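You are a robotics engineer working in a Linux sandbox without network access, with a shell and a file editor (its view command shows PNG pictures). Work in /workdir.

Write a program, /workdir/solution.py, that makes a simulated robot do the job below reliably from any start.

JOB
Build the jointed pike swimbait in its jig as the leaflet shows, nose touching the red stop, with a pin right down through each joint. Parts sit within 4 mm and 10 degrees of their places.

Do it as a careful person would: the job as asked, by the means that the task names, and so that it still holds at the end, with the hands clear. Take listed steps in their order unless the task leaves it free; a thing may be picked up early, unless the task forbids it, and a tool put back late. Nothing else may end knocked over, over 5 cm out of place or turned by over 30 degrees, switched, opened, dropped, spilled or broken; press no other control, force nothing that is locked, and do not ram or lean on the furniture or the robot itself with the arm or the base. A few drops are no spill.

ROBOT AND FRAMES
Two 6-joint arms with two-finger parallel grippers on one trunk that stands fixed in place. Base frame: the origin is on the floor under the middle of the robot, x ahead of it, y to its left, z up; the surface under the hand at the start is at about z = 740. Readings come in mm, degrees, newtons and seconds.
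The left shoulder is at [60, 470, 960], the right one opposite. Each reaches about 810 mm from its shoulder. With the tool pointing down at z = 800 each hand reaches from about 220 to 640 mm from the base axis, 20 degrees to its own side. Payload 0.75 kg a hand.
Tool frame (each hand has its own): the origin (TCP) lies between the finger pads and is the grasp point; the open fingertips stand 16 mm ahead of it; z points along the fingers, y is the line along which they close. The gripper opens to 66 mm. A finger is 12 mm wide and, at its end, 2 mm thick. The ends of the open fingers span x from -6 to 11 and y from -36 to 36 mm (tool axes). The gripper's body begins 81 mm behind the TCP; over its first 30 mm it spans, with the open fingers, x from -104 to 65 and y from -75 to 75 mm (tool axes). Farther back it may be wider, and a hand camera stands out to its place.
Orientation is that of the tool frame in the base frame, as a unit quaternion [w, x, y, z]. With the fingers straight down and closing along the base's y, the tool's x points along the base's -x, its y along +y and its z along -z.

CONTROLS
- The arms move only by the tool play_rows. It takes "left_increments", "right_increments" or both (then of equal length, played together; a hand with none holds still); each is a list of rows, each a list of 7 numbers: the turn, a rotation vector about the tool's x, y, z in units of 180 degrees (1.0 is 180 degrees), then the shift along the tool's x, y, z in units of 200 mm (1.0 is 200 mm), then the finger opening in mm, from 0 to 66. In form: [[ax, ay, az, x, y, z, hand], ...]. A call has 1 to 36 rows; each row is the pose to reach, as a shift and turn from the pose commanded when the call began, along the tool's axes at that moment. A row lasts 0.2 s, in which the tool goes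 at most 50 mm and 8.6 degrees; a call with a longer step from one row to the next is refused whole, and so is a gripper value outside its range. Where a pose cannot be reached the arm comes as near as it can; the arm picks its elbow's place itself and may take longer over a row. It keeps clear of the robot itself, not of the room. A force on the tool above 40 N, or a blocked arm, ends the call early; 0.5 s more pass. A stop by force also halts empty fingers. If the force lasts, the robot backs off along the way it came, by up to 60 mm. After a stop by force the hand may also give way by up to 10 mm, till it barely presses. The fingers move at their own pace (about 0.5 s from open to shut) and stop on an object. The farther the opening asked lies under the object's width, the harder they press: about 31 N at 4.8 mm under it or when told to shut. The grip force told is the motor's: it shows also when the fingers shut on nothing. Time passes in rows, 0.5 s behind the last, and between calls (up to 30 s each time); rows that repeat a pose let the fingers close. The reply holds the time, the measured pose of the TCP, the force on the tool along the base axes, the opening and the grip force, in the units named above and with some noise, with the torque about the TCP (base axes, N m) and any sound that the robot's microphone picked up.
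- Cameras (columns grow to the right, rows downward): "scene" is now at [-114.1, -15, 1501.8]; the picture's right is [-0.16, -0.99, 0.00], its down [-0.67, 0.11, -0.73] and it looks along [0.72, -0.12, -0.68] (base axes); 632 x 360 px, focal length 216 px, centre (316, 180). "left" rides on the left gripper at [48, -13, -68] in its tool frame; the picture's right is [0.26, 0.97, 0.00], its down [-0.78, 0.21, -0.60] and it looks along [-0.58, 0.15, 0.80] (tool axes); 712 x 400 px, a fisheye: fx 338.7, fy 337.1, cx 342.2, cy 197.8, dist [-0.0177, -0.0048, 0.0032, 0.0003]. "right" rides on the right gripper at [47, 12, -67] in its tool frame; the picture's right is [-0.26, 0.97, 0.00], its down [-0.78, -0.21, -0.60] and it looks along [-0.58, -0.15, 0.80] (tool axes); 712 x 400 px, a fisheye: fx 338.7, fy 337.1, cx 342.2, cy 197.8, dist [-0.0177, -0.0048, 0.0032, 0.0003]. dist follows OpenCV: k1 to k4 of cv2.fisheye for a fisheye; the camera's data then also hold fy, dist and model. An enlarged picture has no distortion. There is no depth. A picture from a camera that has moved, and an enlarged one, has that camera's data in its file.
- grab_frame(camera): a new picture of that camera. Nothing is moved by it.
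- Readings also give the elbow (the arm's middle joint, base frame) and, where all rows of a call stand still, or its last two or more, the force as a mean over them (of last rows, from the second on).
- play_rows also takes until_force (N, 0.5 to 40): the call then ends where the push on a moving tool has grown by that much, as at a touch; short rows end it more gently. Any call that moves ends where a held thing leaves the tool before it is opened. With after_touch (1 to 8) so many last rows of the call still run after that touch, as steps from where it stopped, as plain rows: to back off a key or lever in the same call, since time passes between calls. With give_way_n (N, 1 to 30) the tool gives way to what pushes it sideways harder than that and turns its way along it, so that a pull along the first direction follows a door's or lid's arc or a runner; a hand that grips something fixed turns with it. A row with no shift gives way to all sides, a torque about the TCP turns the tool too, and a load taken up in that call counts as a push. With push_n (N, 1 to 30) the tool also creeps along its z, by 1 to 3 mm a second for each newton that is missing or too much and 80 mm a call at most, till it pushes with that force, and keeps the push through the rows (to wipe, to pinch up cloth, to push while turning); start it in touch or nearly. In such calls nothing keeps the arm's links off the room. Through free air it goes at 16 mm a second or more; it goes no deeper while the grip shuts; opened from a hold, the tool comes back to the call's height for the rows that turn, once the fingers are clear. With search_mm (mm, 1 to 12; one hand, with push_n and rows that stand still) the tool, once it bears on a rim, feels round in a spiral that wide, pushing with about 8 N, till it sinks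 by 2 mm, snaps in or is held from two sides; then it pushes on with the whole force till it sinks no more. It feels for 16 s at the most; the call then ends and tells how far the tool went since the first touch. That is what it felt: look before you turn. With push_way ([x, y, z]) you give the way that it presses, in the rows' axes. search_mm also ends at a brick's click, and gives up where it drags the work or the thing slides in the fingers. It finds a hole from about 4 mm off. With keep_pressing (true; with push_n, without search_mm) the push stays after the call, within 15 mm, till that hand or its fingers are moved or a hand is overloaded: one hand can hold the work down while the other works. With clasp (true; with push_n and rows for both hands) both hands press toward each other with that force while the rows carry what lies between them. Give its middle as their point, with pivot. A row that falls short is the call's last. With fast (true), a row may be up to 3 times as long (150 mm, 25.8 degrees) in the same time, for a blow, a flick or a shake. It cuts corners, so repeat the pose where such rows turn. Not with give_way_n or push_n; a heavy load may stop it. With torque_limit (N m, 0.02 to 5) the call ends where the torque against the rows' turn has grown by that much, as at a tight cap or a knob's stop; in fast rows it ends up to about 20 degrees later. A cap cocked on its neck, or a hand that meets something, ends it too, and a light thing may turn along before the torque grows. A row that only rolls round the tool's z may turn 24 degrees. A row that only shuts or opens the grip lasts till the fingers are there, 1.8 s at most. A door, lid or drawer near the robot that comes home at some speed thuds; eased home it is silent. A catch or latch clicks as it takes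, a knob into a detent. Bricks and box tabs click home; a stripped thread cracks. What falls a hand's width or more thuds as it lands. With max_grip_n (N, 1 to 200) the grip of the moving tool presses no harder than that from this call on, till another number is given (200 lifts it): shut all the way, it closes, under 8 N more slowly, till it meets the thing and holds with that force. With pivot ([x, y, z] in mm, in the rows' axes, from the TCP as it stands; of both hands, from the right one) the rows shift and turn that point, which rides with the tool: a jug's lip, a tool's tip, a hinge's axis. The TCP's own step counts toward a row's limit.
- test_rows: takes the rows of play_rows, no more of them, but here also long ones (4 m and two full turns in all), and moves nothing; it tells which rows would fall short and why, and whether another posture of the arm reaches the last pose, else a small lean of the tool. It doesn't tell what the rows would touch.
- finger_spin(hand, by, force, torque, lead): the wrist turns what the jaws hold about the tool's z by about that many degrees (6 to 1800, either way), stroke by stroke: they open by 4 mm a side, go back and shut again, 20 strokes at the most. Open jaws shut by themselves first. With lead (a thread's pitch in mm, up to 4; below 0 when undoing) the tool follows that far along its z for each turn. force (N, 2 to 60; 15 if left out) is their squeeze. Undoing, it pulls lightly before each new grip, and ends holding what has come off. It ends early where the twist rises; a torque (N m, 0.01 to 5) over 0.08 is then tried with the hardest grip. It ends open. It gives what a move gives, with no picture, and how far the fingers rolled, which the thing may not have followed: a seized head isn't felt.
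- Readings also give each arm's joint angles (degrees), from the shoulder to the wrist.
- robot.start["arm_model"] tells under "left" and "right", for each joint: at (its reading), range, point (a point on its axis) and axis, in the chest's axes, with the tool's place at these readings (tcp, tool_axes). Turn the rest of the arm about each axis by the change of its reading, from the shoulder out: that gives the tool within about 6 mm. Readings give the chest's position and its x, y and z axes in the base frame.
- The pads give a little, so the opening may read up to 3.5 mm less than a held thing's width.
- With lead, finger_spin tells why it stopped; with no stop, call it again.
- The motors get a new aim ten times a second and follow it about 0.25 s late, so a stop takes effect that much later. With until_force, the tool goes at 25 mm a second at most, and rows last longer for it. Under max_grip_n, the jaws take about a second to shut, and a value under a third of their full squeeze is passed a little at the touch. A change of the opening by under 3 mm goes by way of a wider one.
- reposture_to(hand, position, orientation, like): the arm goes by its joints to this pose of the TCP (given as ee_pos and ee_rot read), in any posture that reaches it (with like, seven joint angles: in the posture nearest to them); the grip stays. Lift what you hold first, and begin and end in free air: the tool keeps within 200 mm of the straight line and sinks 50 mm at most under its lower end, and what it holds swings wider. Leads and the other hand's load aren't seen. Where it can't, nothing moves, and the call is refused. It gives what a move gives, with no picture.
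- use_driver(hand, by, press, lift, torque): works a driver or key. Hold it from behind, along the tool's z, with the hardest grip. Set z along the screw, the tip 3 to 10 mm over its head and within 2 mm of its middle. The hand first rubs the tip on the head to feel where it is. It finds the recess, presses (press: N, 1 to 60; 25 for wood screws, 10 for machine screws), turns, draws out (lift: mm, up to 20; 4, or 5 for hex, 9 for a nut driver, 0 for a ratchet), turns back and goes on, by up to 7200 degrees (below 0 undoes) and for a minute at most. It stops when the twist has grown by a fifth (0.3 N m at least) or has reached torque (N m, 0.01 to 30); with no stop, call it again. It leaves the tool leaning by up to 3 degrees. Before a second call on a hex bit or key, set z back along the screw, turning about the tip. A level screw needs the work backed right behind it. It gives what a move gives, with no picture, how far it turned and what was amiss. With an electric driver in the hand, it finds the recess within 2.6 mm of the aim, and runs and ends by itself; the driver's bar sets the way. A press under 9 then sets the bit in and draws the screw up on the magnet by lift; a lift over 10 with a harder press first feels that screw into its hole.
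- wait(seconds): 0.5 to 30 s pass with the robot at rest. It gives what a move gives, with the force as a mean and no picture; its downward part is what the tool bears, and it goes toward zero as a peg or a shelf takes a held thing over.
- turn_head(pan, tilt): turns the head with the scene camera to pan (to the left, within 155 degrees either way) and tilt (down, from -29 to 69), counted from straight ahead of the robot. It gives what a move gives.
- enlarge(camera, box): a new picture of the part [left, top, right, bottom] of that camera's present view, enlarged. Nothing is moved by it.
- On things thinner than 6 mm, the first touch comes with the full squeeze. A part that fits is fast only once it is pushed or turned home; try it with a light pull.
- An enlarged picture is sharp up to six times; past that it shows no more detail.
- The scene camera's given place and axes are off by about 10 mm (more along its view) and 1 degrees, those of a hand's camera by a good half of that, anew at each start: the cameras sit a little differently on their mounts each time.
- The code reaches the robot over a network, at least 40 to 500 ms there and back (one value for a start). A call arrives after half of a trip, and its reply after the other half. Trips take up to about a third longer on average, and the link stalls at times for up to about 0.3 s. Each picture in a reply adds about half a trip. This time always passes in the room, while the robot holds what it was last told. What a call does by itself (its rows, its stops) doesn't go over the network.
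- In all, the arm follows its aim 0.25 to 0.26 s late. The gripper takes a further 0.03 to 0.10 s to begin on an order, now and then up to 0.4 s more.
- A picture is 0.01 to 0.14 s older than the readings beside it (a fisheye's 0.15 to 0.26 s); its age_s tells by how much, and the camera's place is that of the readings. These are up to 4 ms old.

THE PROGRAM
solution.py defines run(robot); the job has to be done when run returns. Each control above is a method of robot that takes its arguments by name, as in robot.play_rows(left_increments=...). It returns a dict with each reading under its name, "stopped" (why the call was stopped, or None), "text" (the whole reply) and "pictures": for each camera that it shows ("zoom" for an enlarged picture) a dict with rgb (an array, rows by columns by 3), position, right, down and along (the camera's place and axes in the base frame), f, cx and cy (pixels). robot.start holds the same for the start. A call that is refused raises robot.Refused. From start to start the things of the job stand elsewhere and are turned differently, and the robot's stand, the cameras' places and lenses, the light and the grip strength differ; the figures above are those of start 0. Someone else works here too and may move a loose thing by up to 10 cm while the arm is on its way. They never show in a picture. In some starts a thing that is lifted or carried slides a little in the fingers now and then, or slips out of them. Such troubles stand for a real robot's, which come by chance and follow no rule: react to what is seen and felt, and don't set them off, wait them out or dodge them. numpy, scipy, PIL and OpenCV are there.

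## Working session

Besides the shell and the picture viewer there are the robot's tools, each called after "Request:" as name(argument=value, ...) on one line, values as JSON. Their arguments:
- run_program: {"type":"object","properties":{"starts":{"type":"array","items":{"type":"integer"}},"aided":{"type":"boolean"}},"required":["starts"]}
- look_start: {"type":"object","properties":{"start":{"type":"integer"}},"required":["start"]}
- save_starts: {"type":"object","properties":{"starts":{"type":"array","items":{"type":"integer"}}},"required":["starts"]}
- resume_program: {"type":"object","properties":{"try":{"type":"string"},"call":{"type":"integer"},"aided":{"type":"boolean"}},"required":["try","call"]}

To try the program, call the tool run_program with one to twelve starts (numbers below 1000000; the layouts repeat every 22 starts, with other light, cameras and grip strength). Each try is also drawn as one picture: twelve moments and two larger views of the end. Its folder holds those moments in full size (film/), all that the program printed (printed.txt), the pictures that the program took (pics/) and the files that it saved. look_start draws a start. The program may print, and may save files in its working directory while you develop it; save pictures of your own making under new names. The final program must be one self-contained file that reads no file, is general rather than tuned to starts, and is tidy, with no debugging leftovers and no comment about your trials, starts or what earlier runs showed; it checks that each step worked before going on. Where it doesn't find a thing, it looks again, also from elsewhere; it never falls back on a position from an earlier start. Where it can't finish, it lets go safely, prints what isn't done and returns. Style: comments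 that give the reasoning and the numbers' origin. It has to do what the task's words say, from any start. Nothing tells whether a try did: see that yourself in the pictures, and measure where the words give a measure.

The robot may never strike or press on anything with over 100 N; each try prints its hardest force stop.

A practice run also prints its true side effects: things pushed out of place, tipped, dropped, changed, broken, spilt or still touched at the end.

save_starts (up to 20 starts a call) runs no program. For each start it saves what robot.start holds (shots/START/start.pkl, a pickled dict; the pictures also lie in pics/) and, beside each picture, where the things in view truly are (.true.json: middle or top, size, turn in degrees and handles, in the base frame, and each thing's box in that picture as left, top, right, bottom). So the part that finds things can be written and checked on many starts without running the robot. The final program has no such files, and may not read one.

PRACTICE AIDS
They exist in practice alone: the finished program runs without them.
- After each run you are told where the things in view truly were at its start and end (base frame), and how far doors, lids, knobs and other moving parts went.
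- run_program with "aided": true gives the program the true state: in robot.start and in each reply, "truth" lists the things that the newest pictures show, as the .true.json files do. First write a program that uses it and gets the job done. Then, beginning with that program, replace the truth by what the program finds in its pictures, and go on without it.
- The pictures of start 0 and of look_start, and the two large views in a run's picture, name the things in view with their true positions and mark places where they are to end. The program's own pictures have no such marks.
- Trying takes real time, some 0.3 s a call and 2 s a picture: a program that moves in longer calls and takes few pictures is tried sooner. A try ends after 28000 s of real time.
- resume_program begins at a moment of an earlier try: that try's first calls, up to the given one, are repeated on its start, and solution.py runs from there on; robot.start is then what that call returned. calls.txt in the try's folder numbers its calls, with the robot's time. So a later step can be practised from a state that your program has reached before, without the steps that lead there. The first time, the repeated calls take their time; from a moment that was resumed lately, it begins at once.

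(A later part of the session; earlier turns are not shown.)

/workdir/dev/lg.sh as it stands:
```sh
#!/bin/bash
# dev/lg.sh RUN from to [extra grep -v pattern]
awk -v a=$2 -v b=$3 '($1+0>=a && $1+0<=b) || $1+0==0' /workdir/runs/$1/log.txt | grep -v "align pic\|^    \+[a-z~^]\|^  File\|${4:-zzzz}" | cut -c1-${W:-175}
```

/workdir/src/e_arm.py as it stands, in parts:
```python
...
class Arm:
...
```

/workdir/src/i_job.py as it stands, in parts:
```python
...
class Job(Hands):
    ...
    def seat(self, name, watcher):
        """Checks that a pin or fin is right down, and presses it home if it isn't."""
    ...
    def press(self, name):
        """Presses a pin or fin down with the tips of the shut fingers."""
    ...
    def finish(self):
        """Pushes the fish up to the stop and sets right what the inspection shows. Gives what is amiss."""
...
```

```bash
cd /workdir
cat > dev/sm.sh <<'EOF'
#!/bin/bash
# dev/sm.sh RUN [pattern] : summary
grep "CHECKPOINT\|TROUBLE\|PRESS\|TRUE_UP\|NOT TAKEN\|real .* pictures${2:+\\|$2}" /workdir/runs/$1/log.txt | sed 's/=== CHECKPOINT/==/; s/real [0-9]* cpu.*//; s/  */ /g; s/\[ /[/g' | awk '{$2=""; print}' | cut -c1-${W:-110} | tr '\n' '|'; echo
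EOF
chmod +x dev/sm.sh; for s in 22 26 30; do dev/sm.sh 027_start$s; done; W=200 dev/lg.sh 027_start28 22 50 | sed 's/  */ /g'
```

```text
22  == head|51  TRUE_UP head {}|68  == chest|96  TRUE_UP chest {}|119  == pin 1|234  == belly|271  TRUE_UP belly {}|286  TRUE_UP belly {}|299  TRUE_UP belly {}|316  == pin 2|425  TROUBLE the pin 2 doesn't find its hole|426  == pin 2|426  TROUBLE no hand can bring the pin 2 to its place|427  == pin 2|427  TROUBLE no hand can bring the pin 2 to its place|428  == pin 2|428  TROUBLE no hand can bring the pin 2 to its place|429  == pin 2|429  TROUBLE no hand can bring the pin 2 to its place|430  == pin 2|430  TROUBLE no hand can bring the pin 2 to its place|433  == end|433  real 1018 s, 104 pictures|
21  == head|48  == chest|79  == pin 1|122  == belly|150  == pin 2|205  == tail|237  == pin 3|275  == tail fin|339  PRESS tail fin|339  TROUBLE no hand can get at the tail fin in the jig|339  == dorsal fin|377  == finish|386  TRUE_UP belly {'centred': True}|421  == end|421  real 1082 s, 98 pictures|
21  == head|57  == chest|86  TRUE_UP chest {}|102  TRUE_UP chest {}|120  == pin 1|162  == belly|192  == pin 2|239  == tail|300  == pin 3|335  == tail fin|401  == dorsal fin|467  == finish|475  TRUE_UP tail {'centred': True}|477  TROUBLE no free way for the right arm|478  == finish|486  TRUE_UP tail {'centred': True}|519  == end|519  real 1288 s, 113 pictures|
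 22 49.7 track head pics [11] 0.65 [ -74.1 -117.9 -16.9] r[ -33.8 -110.1 102.6] moved [ 2.4 -0.6 -2.3 1.5 0.1 1.5]
 23 51.7 glide l miss [-1.3 1.3 -0.4] F[-1.6 2.9 1. ] w55.8 g0 
 23 51.7 settle l True 1 miss [-1.3 1.3 -0.4] F[-1.6 2.9 1. ] w55.8 g0
 24 51.7 track head pics [12] 0.69 [ -74.5 -117.3 -17.1] r[ -32.7 -109.7 103. ] moved [0.2 0.4 0.4 0.8 0.1 0.4]
 25 53.5 glide l miss [ 0.9 -0.3 0.3] F[-1. 2.5 3.1] w55.8 g0 
 25 53.5 settle l True 1 miss [ 0.9 -0.3 0.3] F[-1. 2.5 3.1] w55.8 g0
 27 55.8 sink l True 2 miss [ 0.1 -0.6 0.9] F[-1.7 2.4 2.9] w55.8 g0
 28 57.5 fingers l F[-0.8 2.5 1.9] w39.0 g28
 29 59.6 glide l miss [-1.7 -1.8 1.1] F[ 2. -1.9 -2.6] w39.0 g28 held [ -76.2 -118.9 44.1] r[ -32.6 -110. 103. ]
 30 65.5 travel l [-167.7 -22.6 63.6] r[-33.1 126.7 15.4] miss [ 4.3 -2.1 -1.7] q [ -2. 22. 127. -85. 41. 138.] F[ 0.6 -0.8 2. ] w38.6 g27
 31 65.5 grip head pics [13] 0.77 moved (tool axes) [ 0. 0.2 0.7 -1.3 1.6 0.5]
 32 67.6 glide l miss [ 2.4 0.4 -0.3] F[-2.3 -0.9 1.8] w38.6 g28 held [-168.1 -0.3 67.7] r[ 47.1 80.4 -47.8]
 33 68.5 settle l True 2 miss [ 0.3 -1.4 -1.3] F[ 1.2 -1.3 0.6] w38.6 g27
 36 71.8 sink l False 3 miss [-0.8 1.8 3.9] F[-4.4 1. 9.2] w38.3 g27
 37 72.9 fingers l F[-3.4 -0.4 7.1] w39.3 g6
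 39 74.9 fingers l F[ 1.4 0.9 -1.5] w56.1 g0
 40 76.7 glide l miss [ 0.4 -0.6 -0.2] F[ 3.4 -0.7 -3.7] w56.1 g0 
 40 76.7 take head left at [47. 0. 22.] tilt 50 camera up
 40 76.7 TROUBLE no free way for the left arm
 41 79.1 glide l miss [-0.5 -1.5 1.6] F[ 0.2 0.3 -2.6] w66.0 g0 
 41 79.1 === CHECKPOINT head real 114 cpu 13
 41 79.1 TRUTH head [-163. -19. 19.] y-60 t90;
 41 79.1 take head left at [47. 0. 22.] tilt 50 camera up
 41 79.1 TROUBLE no free way for the left arm
 41 79.1 === CHECKPOINT head real 114 cpu 13
 41 79.1 TRUTH head [-163. -19. 19.] y-60 t90;
 41 79.1 take head left at [47. 0. 22.] tilt 50 camera up
 41 79.1 TROUBLE no free way for the left arm
 41 79.1 === CHECKPOINT head real 114 cpu 14
 41 79.1 TRUTH head [-163. -19. 19.] y-60 t90;
 41 79.1 take head left at [47. 0. 22.] tilt 50 camera up
 41 79.1 TROUBLE no free way for the left arm
 41 79.1 === CHECKPOINT head real 115 cpu 14
 41 79.1 TRUTH head [-163. -19. 19.] y-60 t90;
 41 79.1 take head left at [47. 0. 22.] tilt 50 camera up
 41 79.1 TROUBLE no free way for the left arm
 41 79.1 === CHECKPOINT head real 115 cpu 14
 41 79.1 TRUTH head [-163. -19. 19.] y-60 t90;
 41 79.1 take head left at [47. 0. 22.] tilt 50 camera up
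 41 79.1 TROUBLE no free way for the left arm
 42 84.4 === CHECKPOINT end
 42 84.4 TRUTH head [-163. -19. 19.] y-60 t90;
 42 84.4 real 120 s, 14 pictures
```

View /workdir/runs/027_start30/film.png

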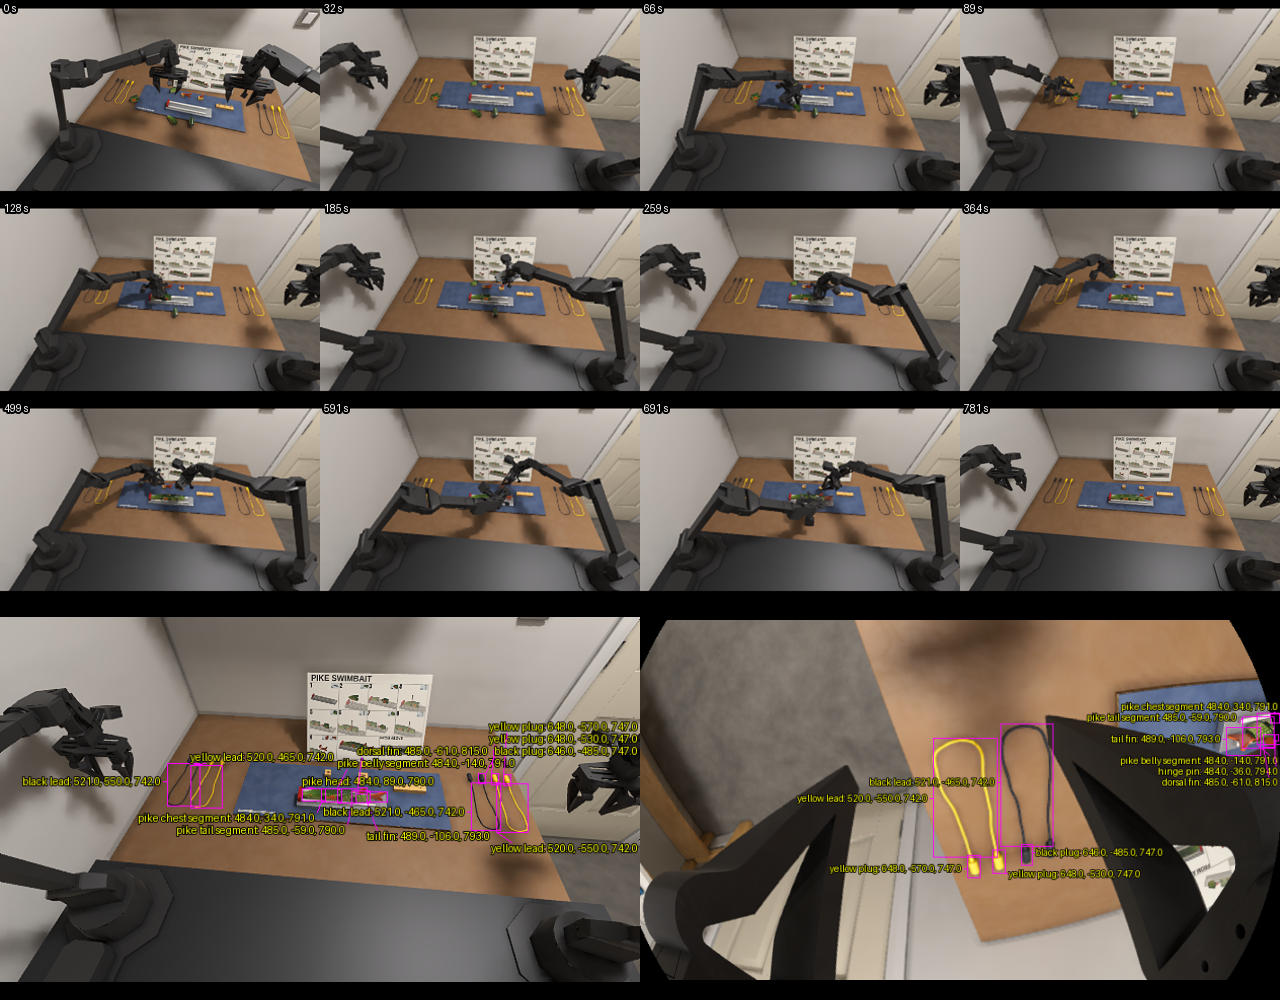

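```bash
cd /workdir && W=190 dev/lg.sh 027_start22 250 316 "settle\|take\|travel" | sed 's/  */ /g; s/\[ /[/g'; echo; W=190 dev/lg.sh 027_start22 135 234 "glide\|take\|travel\|grip" | sed 's/  */ /g; s/\[ /[/g'
```

```text
 250 342.8 glide r miss [0.7 -0.6 -0.9] F[0. 0.8 -2.9] w25.6 g24 held [175.4 -68.3 30.4] r[-1.1 -0.8 -87.9]
 253 351.9 grip belly pics [56] 0.78 moved (tool axes) [3. -0.2 0.9 1.2 0.2 -0.5]
 254 353.7 glide r miss [1.1 0.7 0.5] F[1.5 0.6 1.4] w25.6 g24 held [155. -2.2 14.4] r[-0.3 -0.2 0.2]
 255 353.7 grip belly pics [57] 0.76 moved (tool axes) [0. -0.1 0.1 0.4 0.3 0.4]
 255 353.7 review [57] 0.59 [58.5 -1.8 21.8] [116.8 -2. 23.3] nose 21.8
 259 357.7 sink r False 3 miss [-0.9 0.3 4.3] F[-4.3 -4. 6.4] w25.6 g25
 260 358.8 fingers r F[-3. -1.2 7.1] w26.2 g6
 261 360.1 glide r miss [1.7 3.6 0.6] F[-4.3 -3.9 4. ] w26.1 g5 held [150.7 2.1 1.7] r[0.2 -0.3 -0.3]
 262 361.7 glide r miss [-1.9 0.4 0.7] F[-0.6 -0.7 2.1] w26.1 g6 held [140.8 -1.2 2.1] r[0.4 0.1 -0.1]
 263 362.9 glide r miss [2.4 1.2 0.5] F[-4.9 -5.8 3.2] w26.1 g6 held [139.1 -0.5 1.8] r[0.3 0.1 -0. ]
 264 364.4 glide r miss [1.2 2. 0.6] F[-4.2 -6. 3.6] w26.3 g5 held [132. 0.2 1.8] r[0. -0.1 -0.1]
 265 365.8 glide r miss [0.9 1.1 0.6] F[-5.3 -6.8 4.8] w26.3 g5 held [125.8 -0.5 1.8] r[0.2 -0.1 -0.2]
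 266 367.1 glide r miss [-0.2 0.8 0.2] F[-4.6 -7.3 5. ] w26.3 g6 held [118.5 -1.1 1.7] r[-0.4 0.3 0. ]
 269 369.8 fingers r F[0. -1. 0.8] w43.2 g0
 270 371.4 glide r miss [-0.8 -0.8 -4.3] F[1.6 1.3 -3. ] w43.2 g0 
 271 371.4 track belly pics [58] 0.73 [114. -1.2 0.1] r[0.6 0. -0.1] moved [0.3 -0.4 0. 0. -0.6 -0.1]
 271 371.4 review [58] 0.52 [58.4 -1.8 21.8] [118.5 -1.7 23.4] [142.6 -1.6 22.5] nose 21.6
 271 371.4 HOME belly misfit 23.7 [21.7 -1.8 0.2] r[-0.2 -0.1 -0.2] [87.8 -2.1 0.4] r[-0.1 -0.8 0.7] [114. -1.3 0.1] r[0.7 0. 0.1]
 271 371.4 TRUE_UP belly {}
 274 380.8 track belly pics [59] 0.59 [114.5 -3.1 -0. ] r[0.6 -0. 1.8] moved [-0.9 -0.5 -0.1 -0. 0.1 1.7]
 275 382.5 glide l miss [0.5 0.3 1.5] F[1.1 -0.4 1.8] w43.1 g0 
 276 382.5 track belly pics [60] 0.80 [114.7 -1.8 0.2] r[0.3 -0.1 0. ] moved [0.5 -0.1 0.2 -0. 0.3 -1.8]
 277 384.0 glide l miss [0.7 -0.7 0.2] F[-5. 3.9 1.3] w43.1 g0 
 280 386.9 sink l True 3 miss [1. 1.7 1. ] F[-2. -0.4 1.1] w43.1 g0
 281 389.6 fingers l F[1.3 -1.8 1.3] w26.3 g5
 284 392.4 fingers l F[0.5 -0.7 -0.6] w43.4 g0
 285 394.0 glide l miss [0.2 -1. -1.4] F[-0.6 0. -2.3] w43.4 g0 
 286 394.0 track belly pics [61] 0.66 [115.3 -1.8 -0. ] r[0.4 0. 1. ] moved [-0.6 0.1 -0. 0. -0.4 1. ]
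 286 394.0 review [61] 0.41 [54.7 -1.1 21.8] [116.4 -1.2 23.3] [143.8 -1.6 22.4] nose 18.0
 286 394.0 HOME belly misfit 20.5 [18. 0.4 0.3] r[1.5 -0. -1.3] [85.8 -1.7 0.4] r[1. -0.7 1.6] [115.3 -2.1 -0. ] r[0.4 0. 1.2]
 286 394.0 TRUE_UP belly {}
 288 396.6 track belly pics [62] 0.66 [115.3 -0.6 -0.3] r[0.4 0.1 -0.5] moved [0.6 -0. -0.4 0.1 0. -1.7]
 289 398.3 glide l miss [0.7 0.2 2.1] F[-4.6 4.1 0.7] w43.4 g0 
 290 398.3 track belly pics [63] 0.77 [115.6 -0.7 -0.6] r[0.2 -0.1 -0.6] moved [-0.1 -0.2 -0.2 -0.3 0.2 -0.1]
 291 399.9 glide l miss [1. -1.1 -0.5] F[0.7 -0.7 2.2] w43.4 g0 
 293 401.8 sink l True 2 miss [0.2 -1.1 -0.1] F[1.3 -0.9 2.3] w43.4 g0
 294 403.9 fingers l F[-2.5 0.1 3.5] w26.6 g3
 297 406.6 fingers l F[1.8 -0.6 0.1] w43.7 g0
 298 408.2 glide l miss [0.2 -1. 0.1] F[0.1 0.4 -3. ] w43.7 g0 
 299 408.2 track belly pics [64] 0.61 [116.2 -0.7 -0. ] r[0.4 0.1 2. ] moved [0.1 0.8 -0.1 0.1 -0.4 2. ]
 299 408.2 review [64] 0.43 [50.8 -1.2 21.9] [115.5 -1.2 23.3] [144.6 0.1 22.3] nose 14.1
 299 408.2 HOME belly misfit 18.6 [14.1 -0.3 0.3] r[1. 0. -0.8] [84.8 -2. 0.3] r[0.1 -0.8 1.6] [116.1 -0.8 -0. ] r[0.4 0.1 2.1]
 299 408.2 TRUE_UP belly {}
 301 410.8 track belly pics [65] 0.60 [115.9 -0.7 -0.5] r[0.4 0.4 1.9] moved [0. 0. -0.7 0.3 0. -0.2]
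 302 412.6 glide l miss [1.6 -0.1 1.9] F[0.4 -0.7 1.5] w43.6 g0 
 303 412.6 track belly pics [66] 0.69 [116.5 -0.4 -2.2] r[-0. 0.3 1.1] moved [0. -0.6 -1.7 -0.1 0.4 -0.7]
 304 414.1 glide l miss [1.2 -0.5 -0.4] F[-4.1 4. 2.2] w43.6 g0 
 307 417.0 sink l True 3 miss [1.1 1.5 0.8] F[0.8 -1.3 1.5] w43.6 g0
 308 419.1 fingers l F[-1.6 1. 3. ] w26.5 g4
 314 424.1 fingers l F[-1.8 0.9 -0.2] w43.7 g0
 315 425.6 glide l miss [0.7 -0.2 0.2] F[-0.1 1.2 -2.1] w43.7 g0 
 316 425.6 track belly pics [67] 0.67 [115.4 -0.4 -0. ] r[0.4 0. -0.6] moved [-0.9 4.5 -0. 0. -0.4 -0.6]
 316 425.6 review [67] 0.41 [47.1 -2.2 21.9] [113.5 -1.4 23.2] [143.9 -0.9 22.4] nose 10.4
 316 425.6 HOME belly misfit 17.4 [10.3 -2.3 0.4] r[0.5 0.1 0.5] [82.8 -2.3 0.2] r[-0.2 -0.8 1.6] [115.4 -0.6 -0. ] r[0.3 0. -0.4]
 316 425.6 === CHECKPOINT pin 2 real 703 cpu 37
 316 425.6 TRUTH head [39. -2. 21.] y0 t0; chest seg [95. -2. 22.] y1 t0; belly seg [144. -1. 22.] y0 t0; hinge pin [215. 29. 104.] y-145 t83; hinge pin [69. -2. 25.] y33 t0; hinge pin [

 138 191.9 land r False 1 miss [-2.7 1. 12.7] F[-0.5 -0.5 2.1] w6.5 g25
 142 196.4 SIGHT pin 1 True [31, 32] tip [-2.7 1.6 22.9] axis [-0. -1.7] host [0.5 -0.2 0.4] r[-0. 0.5 -1.4] ['0.56', '0.86', '0.85', '0.74']
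 143 200.4 sink r True 0 miss [1.3 -0.3 1. ] F[-2.4 -3.1 1.4] w6.5 g25
 146 206.1 sink r True 1 miss [0.3 0.2 -0.9] F[-3.9 -4. 1.9] w6.5 g26
 146 206.1 land r True 4 miss [0.3 0.2 -0.9] F[-3.9 -4. 1.9] w6.5 g26
 148 206.1 SIGHT pin 1 True [33, 34] tip [-1.6 0.3 2.1] axis [0.9 0.8] host [2.5 -1. 0.5] r[-0.2 0.5 -0.8] ['0.56', '0.84', '0.84', '0.77']
 150 210.8 sink r True 1 miss [0.4 0.8 -0.5] F[-2.5 -1.7 1.9] w6.4 g26
 152 214.3 sink r True 1 miss [0.2 1.3 0.2] F[-2.7 -1.5 1. ] w6.4 g25
 154 217.6 sink r True 1 miss [0. 0.9 -0.3] F[-2.6 -1.8 1.1] w6.4 g25
 156 220.9 sink r True 1 miss [0.5 -0.2 -0.6] F[-3.8 -3.8 1.3] w6.2 g25
 156 220.9 land r True 8 miss [0.5 -0.2 -0.6] F[-3.8 -3.8 1.3] w6.2 g25
 158 220.9 SIGHT pin 1 True [35, 36] tip [-3.5 -0.4 2.2] axis [1.3 1.1] host [5.9 -2.1 0.5] r[-0.3 0.6 0.2] ['0.55', '0.81', '0.83', '0.79']
 161 226.6 sink r True 2 miss [-0.7 0.7 -0.4] F[-1.4 -0.9 1. ] w6.2 g25
 164 230.9 sink r True 2 miss [-0.1 1.7 0.5] F[0.1 1. 1.5] w6.2 g25
 168 236.1 sink r True 3 miss [-1.5 -0.4 -0.7] F[0.3 1.2 2.2] w6.2 g25
 170 239.5 sink r True 1 miss [-0.4 -0.9 -0.1] F[-2.4 -1.8 2.2] w6.2 g25
 172 242.8 sink r True 1 miss [-0.6 0.2 0.5] F[-2.3 -2.1 2.5] w6.2 g25
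 172 242.8 land r True 14 miss [-0.6 0.2 0.5] F[-2.3 -2.1 2.5] w6.2 g25
 174 242.8 SIGHT pin 1 True [37, 38] tip [-5.2 -0.1 3.3] axis [-0. 0.6] host [10.9 -2.3 0.5] r[-0.5 0.5 0.2] ['0.50', '0.84', '0.82', '0.79']
 178 250.8 sink r True 2 miss [-0.7 1. -0.5] F[-1.1 -1.1 2.1] w6.2 g24
 181 255.2 sink r True 2 miss [-0.9 0.7 0.3] F[1.6 2.3 1.4] w6.2 g25
 184 259.5 sink r True 2 miss [0.4 0.4 -0.7] F[-2.9 -3.5 2.7] w6.2 g25
 184 259.5 land r True 10 miss [0.4 0.4 -0.7] F[-2.9 -3.5 2.7] w6.2 g25
 186 259.5 SIGHT pin 1 True [39, 40] tip [-2.3 0.5 3. ] axis [1.3 0.5] host [13.4 -2.1 0.5] r[-0.6 0.3 -0.1] ['0.57', '0.84', '0.81', '0.76']
 190 266.2 sink r True 3 miss [-0.3 -0.3 -1.6] F[1.3 1.6 1.4] w6.2 g25
 190 266.2 land r True 4 miss [-0.3 -0.3 -1.6] F[1.3 1.6 1.4] w6.2 g25
 192 266.2 SIGHT pin 1 True [41, 42] tip [-1.1 -0.3 1.4] axis [1.1 0.7] host [13.6 -2.1 0.5] r[-0.4 0.2 -0.1] ['0.58', '0.86', '0.82', '0.77']
 196 273.0 sink r True 3 miss [-0.6 -0. -1.8] F[1.2 1.2 2.4] w6.2 g25
 196 273.0 land r True 4 miss [-0.6 -0. -1.8] F[1.2 1.2 2.4] w6.2 g25
 198 273.0 SIGHT pin 1 True [43, 44] tip [-2.7 -0.2 1.3] axis [0.4 0.2] host [16.1 -2.1 0.5] r[-0.8 0.2 -0.1] ['0.57', '0.83', '0.83', '0.77']
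 200 277.6 sink r True 1 miss [-0.6 -0.3 0.2] F[-2.3 -2.9 1. ] w6.2 g25
 200 277.6 land r True 2 miss [-0.6 -0.3 0.2] F[-2.3 -2.9 1. ] w6.2 g25
 202 277.6 SIGHT pin 1 True [45, 46] tip [-1.1 -0.3 3. ] axis [0.4 0.6] host [16.2 -1.9 0.4] r[-0.8 0.2 -0.2] ['0.57', '0.86', '0.84', '0.74']
 205 283.4 sink r True 2 miss [-0.3 0.1 0.2] F[0.1 0.9 1.6] w6.2 g25
 205 283.4 land r True 3 miss [-0.3 0.1 0.2] F[0.1 0.9 1.6] w6.2 g25
 207 283.4 SIGHT pin 1 True [47, 48] tip [-1.9 0.2 3.4] axis [0.9 0.8] host [16.9 -2.1 0.2] r[-0.4 0.2 0.3] ['0.58', '0.77', '0.81', '0.68']
 209 288.0 sink r True 1 miss [1. -0.8 -0.8] F[-3.6 -3.7 1.1] w6.2 g25
 213 293.4 sink r True 3 miss [-0. 1.9 -0. ] F[0.7 0.9 2.6] w6.2 g25
 215 296.7 sink r True 1 miss [0.6 0.4 -0.9] F[-4.2 -5.1 1.2] w6.2 g26
 215 296.7 land r True 8 miss [0.6 0.4 -0.9] F[-4.2 -5.1 1.2] w6.2 g26
 217 296.7 SIGHT pin 1 True [49, 50] tip [-4. 0.7 0.3] axis [-0.5 0.2] host [21.7 -2. 0.1] r[-0.3 0.1 -0. ] ['0.53', '0.81', '0.80', '0.74']
 220 302.5 sink r True 2 miss [-0.4 0.2 0.1] F[1.4 0.5 1.8] w6.2 g25
 220 302.5 land r True 3 miss [-0.4 0.2 0.1] F[1.4 0.5 1.8] w6.2 g25
 222 302.5 SIGHT pin 1 True [51, 52] tip [-0.1 0.1 3.2] axis [-0.1 0.3] host [21.8 -2. 0.1] r[-0.5 0. -0. ] ['0.52', '0.85', '0.81', '0.73']
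 225 306.6 sink r True 3 miss [0.7 -0.4 0.4] F[-0.1 -0.8 1.7] w6.2 g25
 230 311.4 sink r True 5 miss [0.3 0.1 0.3] F[-0.7 1.3 1.5] w6.2 g25
 232 313.3 fingers r F[0.4 1.5 -0.9] w23.3 g0
 234 314.9 review [53] 0.82 [58.5 -1.8 21.8] [114.6 -2.5 23.3] nose 21.8
 234 314.9 PROUD pin 1 0.1 [53] 0.77 [88.8 -1.4 46.9] r[-1.7 0.2 -0.5]
 234 314.9 === CHECKPOINT belly real 546 cpu 30
 234 314.9 TRUTH head [61. -2. 21.] y0 t0; chest seg [117. -2. 22.] y0 t0; hinge pin [215. 29. 104.] y-145 t83; hinge pin [86. -1. 62.] y38 t0; hinge pin [92. -2. 25.] y32 t0;
```

```bash
cd /workdir && wc -l src/*.py && cat src/i_job.py
```

```text
   104 src/a_geometry.py
   179 src/b_shape.py
   131 src/c_parts.py
   233 src/d_vision.py
   364 src/e_arm.py
    95 src/f_find.py
   238 src/g_plan.py
   384 src/h_hands.py
   308 src/i_job.py
  2036 total


# ---------------------------------------------------------------------------------------------
# The job, in the leaflet's order.
# ---------------------------------------------------------------------------------------------

STEPS = ('head', 'chest', 'pin 1', 'belly', 'pin 2', 'tail', 'pin 3', 'tail fin', 'dorsal fin')

# For each part that goes into a hole: its leading point, how far that goes down from the mouth, and
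# the point on which a fingertip can press it home.
Entry = collections.namedtuple('Entry', 'tip depth top')
ENTRIES = {'pin': Entry([0, 0, -PIN_LENGTH], PIN_LENGTH - PIN_HEAD, [0, 0, 0]),
           'tail fin': Entry([0, 0, -10.3], 24.0, [0, 0, 10.3]),
           'dorsal fin': Entry([0, 0, -15], 13.5, [4, 0, 17])}


class Job(Hands):
    def host_of(self, name):
        """The segment that a pin or fin goes into."""
        return SEGMENTS[int(name[-1]) - 1] if kind_of(name) == 'pin' else 'tail'

    def place_for(self, name):
        """Where a part belongs, going by where the parts before it have come to lie."""
        bench, parts = self.room.bench.pose, self.room.parts
        if name == 'head':
            return bench
        if name in SEGMENTS:
            ahead = SEGMENTS[SEGMENTS.index(name) - 1]
            x, y, _ = carry(inverse(bench) @ parts[ahead].pose, [HOLE_X[ahead], 0, 20])
            # The eye's play lets each joint come a little back toward the channel's middle.
            return bench @ pose([x - EYE_X, y - np.clip(y, -0.5, 0.5), 0])
        host = self.host_of(name)
        spot = {'pin': [HOLE_X.get(host), 0, SEAT_Z + PIN_HEAD], 'tail fin': [BEAD_SLOT_X, 0, 21.6],
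                'dorsal fin': [DORSAL_SLOT_X, 0, 41.5]}[kind_of(name)]
        return parts[host].pose @ pose(spot)

    # ----- measuring the fish

    def on_bench(self, name, point):
        return carry(inverse(self.room.bench.pose) @ self.room.parts[name].pose, point)

    def nose_gap(self):
        return self.on_bench('head', [0, 0, 13])[0]

    def misfit(self, name):
        """How many mm a segment's eye lies off the hole ahead of it."""
        ahead = SEGMENTS[SEGMENTS.index(name) - 1]
        return norm((self.on_bench(name, [EYE_X, 0, 20]) - self.on_bench(ahead, [HOLE_X[ahead], 0, 20]))[:2])

    def off_middle(self, name):
        return abs(self.on_bench(name, SHAPES[name].centre)[1])

    def review(self, views, *others):
        """Fits the fish anew, since its loose segments get nudged; pins and fins go with them."""
        parts, things = self.room.parts, self.room.things
        segments = [parts[name] for name in self.built if name in SEGMENTS]
        if not segments:
            return
        seats = {name: inverse(parts[self.host_of(name)].pose) @ parts[name].pose
                 for name in self.built if name not in SEGMENTS}
        along, fits = self.room.bench.pose[:3, 0], []
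        for segment in segments:
            segment.doubt = slack([1.5, 1.5, 0.2], [1.5, 0.3, 1.5], axes_of(segment.pose))
        believed = beliefs(*others, *segments, *views)
        # The rails keep the fish within 3 mm sideways, but it can be drawn along the channel.
        for shift in (0, 4, -4, 8, 12, 16):
            moved = {item: (shifted(frame, shift * along * (item in segments)), doubt) for item, (frame, doubt) in believed.items()}
            for item in moved:
                item.pose = moved[item][0]
            fit(views, [*others, *segments, self.room.bench], moved, 2.5, things)
            fits.append((match(views, segments, things) - 0.05 * bool(shift), beliefs(*moved)))
            if fits[-1][0] > 0.55:
                break
        for item, (frame, doubt) in max(fits, key=lambda found: found[0])[1].items():
            item.pose, item.doubt = frame, doubt
        for name, seat in seats.items():
            parts[name].pose = parts[self.host_of(name)].pose @ seat

    def proud(self, name, views):
        """How many mm a pin or fin stands above its seat; None if it isn't in its hole at all."""
        part, place, things, fits = self.room.parts[name], self.place_for(name), self.room.things, []
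        for height in np.arange(0, ENTRIES[kind_of(name)].depth - 2, 2.5):
            part.pose, part.doubt = place @ pose(height * Z), slack([0.4, 0.4, 1.5], 3)
            fit(views, [part], beliefs(part), 2, things)
            fits.append((match(views, [part], things), part.pose))
        score, part.pose = max(fits, key=lambda found: found[0])
        return (place_of(part.pose) - place_of(place))[2] if score > 0.45 else None

    def inspect(self):
        """Pictures of the fish from two sides, to which its segments are fitted."""
        bench, views = self.room.bench.pose, []
        for arm, across in zip(self.arms, (bench[:3, 0], bench[:3, 1])):
            self.go_see(arm, carry(bench, [[x, 0, 50] for x in (40, 120, 200)]), across)
            views += [self.look(arm, carry(bench, [x, 0, 28]), 150) for x in (55, 185)]
        self.review(views)
        return views

    # ----- the segments

    def add_segment(self, name):
        """Sets a segment down in the channel behind its place and slides it home."""
        # The tongue reaches 12 mm into the fork, and has to come down clear of it.
        run_up = pose([7 if name == 'head' else 20, 0, 0])
        arm, view = self.fetch(name, Station(self.place_for(name) @ run_up))
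        self.measure_grip(arm, [view])
        arm.settle(shifted(self.place_for(name) @ run_up, 14 * Z) @ arm.grasp.pose, within=3, height=4)
        view = self.look(arm)
        self.measure_grip(arm, [view])
        self.review([view])
        self.lower(arm, self.place_for(name) @ run_up)
        self.slide_home(name, arm, self.place_for(name))

    def slide_home(self, name, arm, place):
        """Slides the lightly held segment along the floor till the fish ahead of it meets the stop."""
        part, along = arm.held, place[:3, 0]
        if name not in self.built:
            self.built.append(name)
        # Pushed hard, a soft arm swerves; so it goes only just beyond the touch.
        place = shifted(place, -(0.7 + max(0, self.nose_gap()) * (name != 'head')) * along)
        goal, point = place @ arm.grasp.pose, carry(arm.grip, part.pivot)
        goal = shifted(goal, (-arm.miss(goal, point)[2] - 0.5) * Z)
        for behind in np.arange(-arm.miss(goal, point) @ along - 6, 1, -6):
            arm.glide(shifted(goal, behind * along), step=2)
        for _ in range(4):
            short, aside, _ = arm.miss(goal, point) @ axes_of(place)
            if short > -1.2 and abs(aside) < 0.8:
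                break
            arm.nudge(axes_of(place) @ [0.7 * min(short, 0), 0.7 * aside, 0], point)
        self.let_go(arm, arm.grasp.width)
        part.pose, part.doubt = place, slack([3, 2, 0.3], [2, 0.5, 3], axes_of(place))
        view = self.look(arm)
        self.track([view], part, 10)
        self.review([view])

    def hand_at(self, name, grasps, station):
        """The hand that gets most easily at a part of the fish, its grasp and its tool's pose."""
        costs, tools = zip(*(station.rate(self.room, arm, self.room.parts[name], grasps) for arm in self.arms))
        hand, index = np.unravel_index(np.argmin(costs), np.shape(costs))
        if np.isinf(costs[hand][index]):
            raise Trouble(f'no hand can get at the {name} in the jig')
        self.make_room(self.arms[hand], [tools[hand][index], shifted(tools[hand][index], 60 * Z)])
        return self.arms[hand], grasps[index], tools[hand][index]

    def true_up(self, name, centred=False):
        """Takes a segment lightly where it lies, and slides it to its place or to the channel's middle."""
        arm, grasp, tool = self.hand_at(name, GRASPS[name], Station(self.room.parts[name].pose))
        if self.take(name, arm, grasp, tool, force=LIGHT_GRIP):
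            x = self.on_bench(name, [0, 0, 0])[0] * (name != 'head')
            self.slide_home(name, arm, self.room.bench.pose @ pose(x * X) if centred else self.place_for(name))

    # ----- the pins and fins

    def sight(self, name, arm, watcher):
        """Measures the held part against the segment that it goes into, with both hands' cameras.
        True if the watching hand shows both of them clearly."""
        part, (tip, depth, _) = arm.held, ENTRIES[kind_of(name)]
        self.check_hold(arm)
        middle = (part.centre + carry(self.place_for(name), tip) + depth * Z) / 2
        views = [self.look(hand, middle, 100) for hand in (watcher, arm)]
        self.measure_grip(arm, views)
        part.doubt = slack(0.7, 3, lever=part.centre - carry(arm.tool, PADS))
        self.review(views, part)
        arm.regard(views[1].pose @ inverse(arm.mount))
        arm.learn(views[1])
        host = self.room.parts[self.host_of(name)]
        return min(match(views[:1], [thing], self.room.things) for thing in (part, host)) > 0.42

    def tool_for(self, name, arm, height):
        """The tool's pose that holds the part so many mm straight over its place."""
        place = self.place_for(name)
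        if kind_of(name) == 'pin':
            swing = spin(np.cross(arm.held.pose[:3, 2], place[:3, 2]))
            place = pose(place_of(place), swing @ axes_of(arm.held.pose))
        return place @ pose(height * Z) @ arm.grasp.pose

    def tip_of(self, name):
        """Where the leading point of a pin or fin is, from the middle of its hole's mouth."""
        tip, depth, _ = ENTRIES[kind_of(name)]
        return carry(self.room.parts[name].pose, tip) - carry(self.place_for(name) @ pose(depth * Z), tip)

    def add_insert(self, name):
        """Steers a pin or fin into its hole, while the other hand looks on along the closing axis."""
        kind = kind_of(name)
        tip, depth, _ = ENTRIES[kind]
        place = shifted(self.place_for(name), (6 if kind == 'pin' else 2) * Z)
        goal = Station(place @ SPINS if kind == 'pin' else place, sights=tip - np.outer([1, 6, 12], Z), lever=15)
        arm, _ = self.fetch(name, goal)
        watcher, mouth = self.room.other_than(arm), carry(self.place_for(name), tip) + depth * Z
        arm.land(self.tool_for(name, arm, depth + 10), carry(arm.grip, tip), 0, tries=1)
        for skip in (0, 4, 15):
            self.go_see(watcher, mouth + np.outer([5, 25, 50], Z), np.cross(Z, arm.tool[:3, 1]), skip)
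            if self.sight(name, arm, watcher):
                break
        else:
            raise Trouble(f"the {name} and its hole can't be made out")
        for _ in range(12):
            arm.land(self.tool_for(name, arm, depth + 3), carry(arm.grip, tip), 0.8)
            # Under load the hand gives way by up to 3 mm unread, so it takes more than that to be in.
            if (self.sight(name, arm, watcher) and norm(self.tip_of(name)[:2]) < 1.0
                    and arm.sink(self.tool_for(name, arm, depth - 7), carry(arm.grip, tip))):
                break
        else:
            raise Trouble(f"the {name} doesn't find its hole")
        self.built.append(name)
        # The fingers stop short of the segment's back; once through the eye, a pin drops by itself.
        arm.sink(self.tool_for(name, arm, 11 if kind == 'pin' else -3), force=7, step=5)
        self.let_go(arm, arm.grasp.width)
        self.seat(name, watcher)

    def seat(self, name, watcher):
        """Checks that a pin or fin is right down, and presses it home if it isn't."""
        for tries in range(4):
            if tries:
                self.go_see(watcher, place_of(self.place_for(name)) + np.outer([5, 25], Z), self.room.bench.pose[:3, 0])
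            view = self.look(watcher, place_of(self.place_for(name)), 100)
            self.review([view])
            proud = self.proud(name, [view])
            if proud is None and tries:
                self.built.remove(name)
                del self.room.parts[name]
                raise Trouble(f'the {name} is not in its hole')
            if proud is not None and proud < 2:
                return
            if proud is not None:
                # A pin that stands this high rests on the tongue, beside the eye.
                if kind_of(name) == 'pin' and (proud > 17 or tries):
                    self.true_up(SEGMENTS[int(name[-1])])
                else:
                    self.press(name)

    def press(self, name):
        """Presses a pin or fin down with the tips of the shut fingers."""
        part, top = self.room.parts[name], ENTRIES[kind_of(name)].top
        poses = turned_about(part.pose, axes_of(SPINS), carry(part.pose, top))
        arm, grasp, tool = self.hand_at(name, grasps_at(top, 18, Y, 0, range(-25, 30, 5)), Station(poses))
        arm.opening = 0
        self.travel(arm, shifted(tool, 45 * Z))
        self.look(arm)
        arm.land(shifted(tool, 3 * Z), PADS, 1.2)
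        arm.sink(shifted(tool, place_of(self.place_for(name)) - place_of(part.pose) - 5 * Z), force=7, step=4)
        arm.glide(shifted(arm.tool, 55 * Z), step=12)

    # ----- the whole

    def begin(self):
        for arm in self.arms:
            self.park(arm)
        self.survey(self.find_room())
        for arm in reversed(self.arms):
            self.prepare(arm)
            if arm.side == 'right':
                self.park(arm)

    def step(self, name):
        if name not in SEGMENTS:
            return self.add_insert(name)
        self.add_segment(name)
        for _ in range(3):
            # A pin's point finds the eye from 2.2 mm off; the head is pushed up to the stop later too.
            if self.nose_gap() > 4 or self.off_middle(name) > 2.2 if name == 'head' else self.misfit(name) > 1.7:
                self.true_up(name)

    def finish(self):
        """Pushes the fish up to the stop and sets right what the inspection shows. Gives what is amiss."""
        for tries in range(5):
            views = self.inspect()
            heights = {name: self.proud(name, views) for name in STEPS if name not in SEGMENTS}
            standing = [name for name, height in heights.items() if height is None or height > 2.5]
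            worst = max(SEGMENTS, key=self.off_middle)
            faults = [f'the {name} is not right down' for name in standing]
            faults += [f"the {worst} lies off the channel's middle"] * int(self.off_middle(worst) > 2.2)
            faults += ['the nose is off the stop'] * int(self.nose_gap() > 0.8)
            if tries == 4 or tries and not faults:
                return faults
            for name in standing:
                self.seat(name, self.arms[0])
            self.true_up(worst if self.off_middle(worst) > 1.5 else 'belly', centred=True)

    def recover(self):
        """After a trouble: notes what has slipped, lets go of the fish and draws both hands clear."""
        for arm in self.arms:
            with contextlib.suppress(Trouble):
                self.check_hold(arm)
            with contextlib.suppress(Trouble):
                if arm.held in self.anchors or arm.held is None and arm.opening == 0:
                    self.let_go(arm, arm.width)
                elif self.room.gaps(*arm.balls(arm.tool, arm.width)) < 25:
                    arm.glide(shifted(arm.tool, 50 * Z))

    def work(self):
        if self.room is None:
            self.begin()
        for _ in range(6):
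            try:
                for name in STEPS:
                    if name not in self.built:
                        self.step(name)
                print(self.finish())
                break
            except Trouble as trouble:
                print(trouble)
                self.recover()
        for arm in self.arms:
            self.park(arm)


def run(robot):
    Job(robot).work()
```

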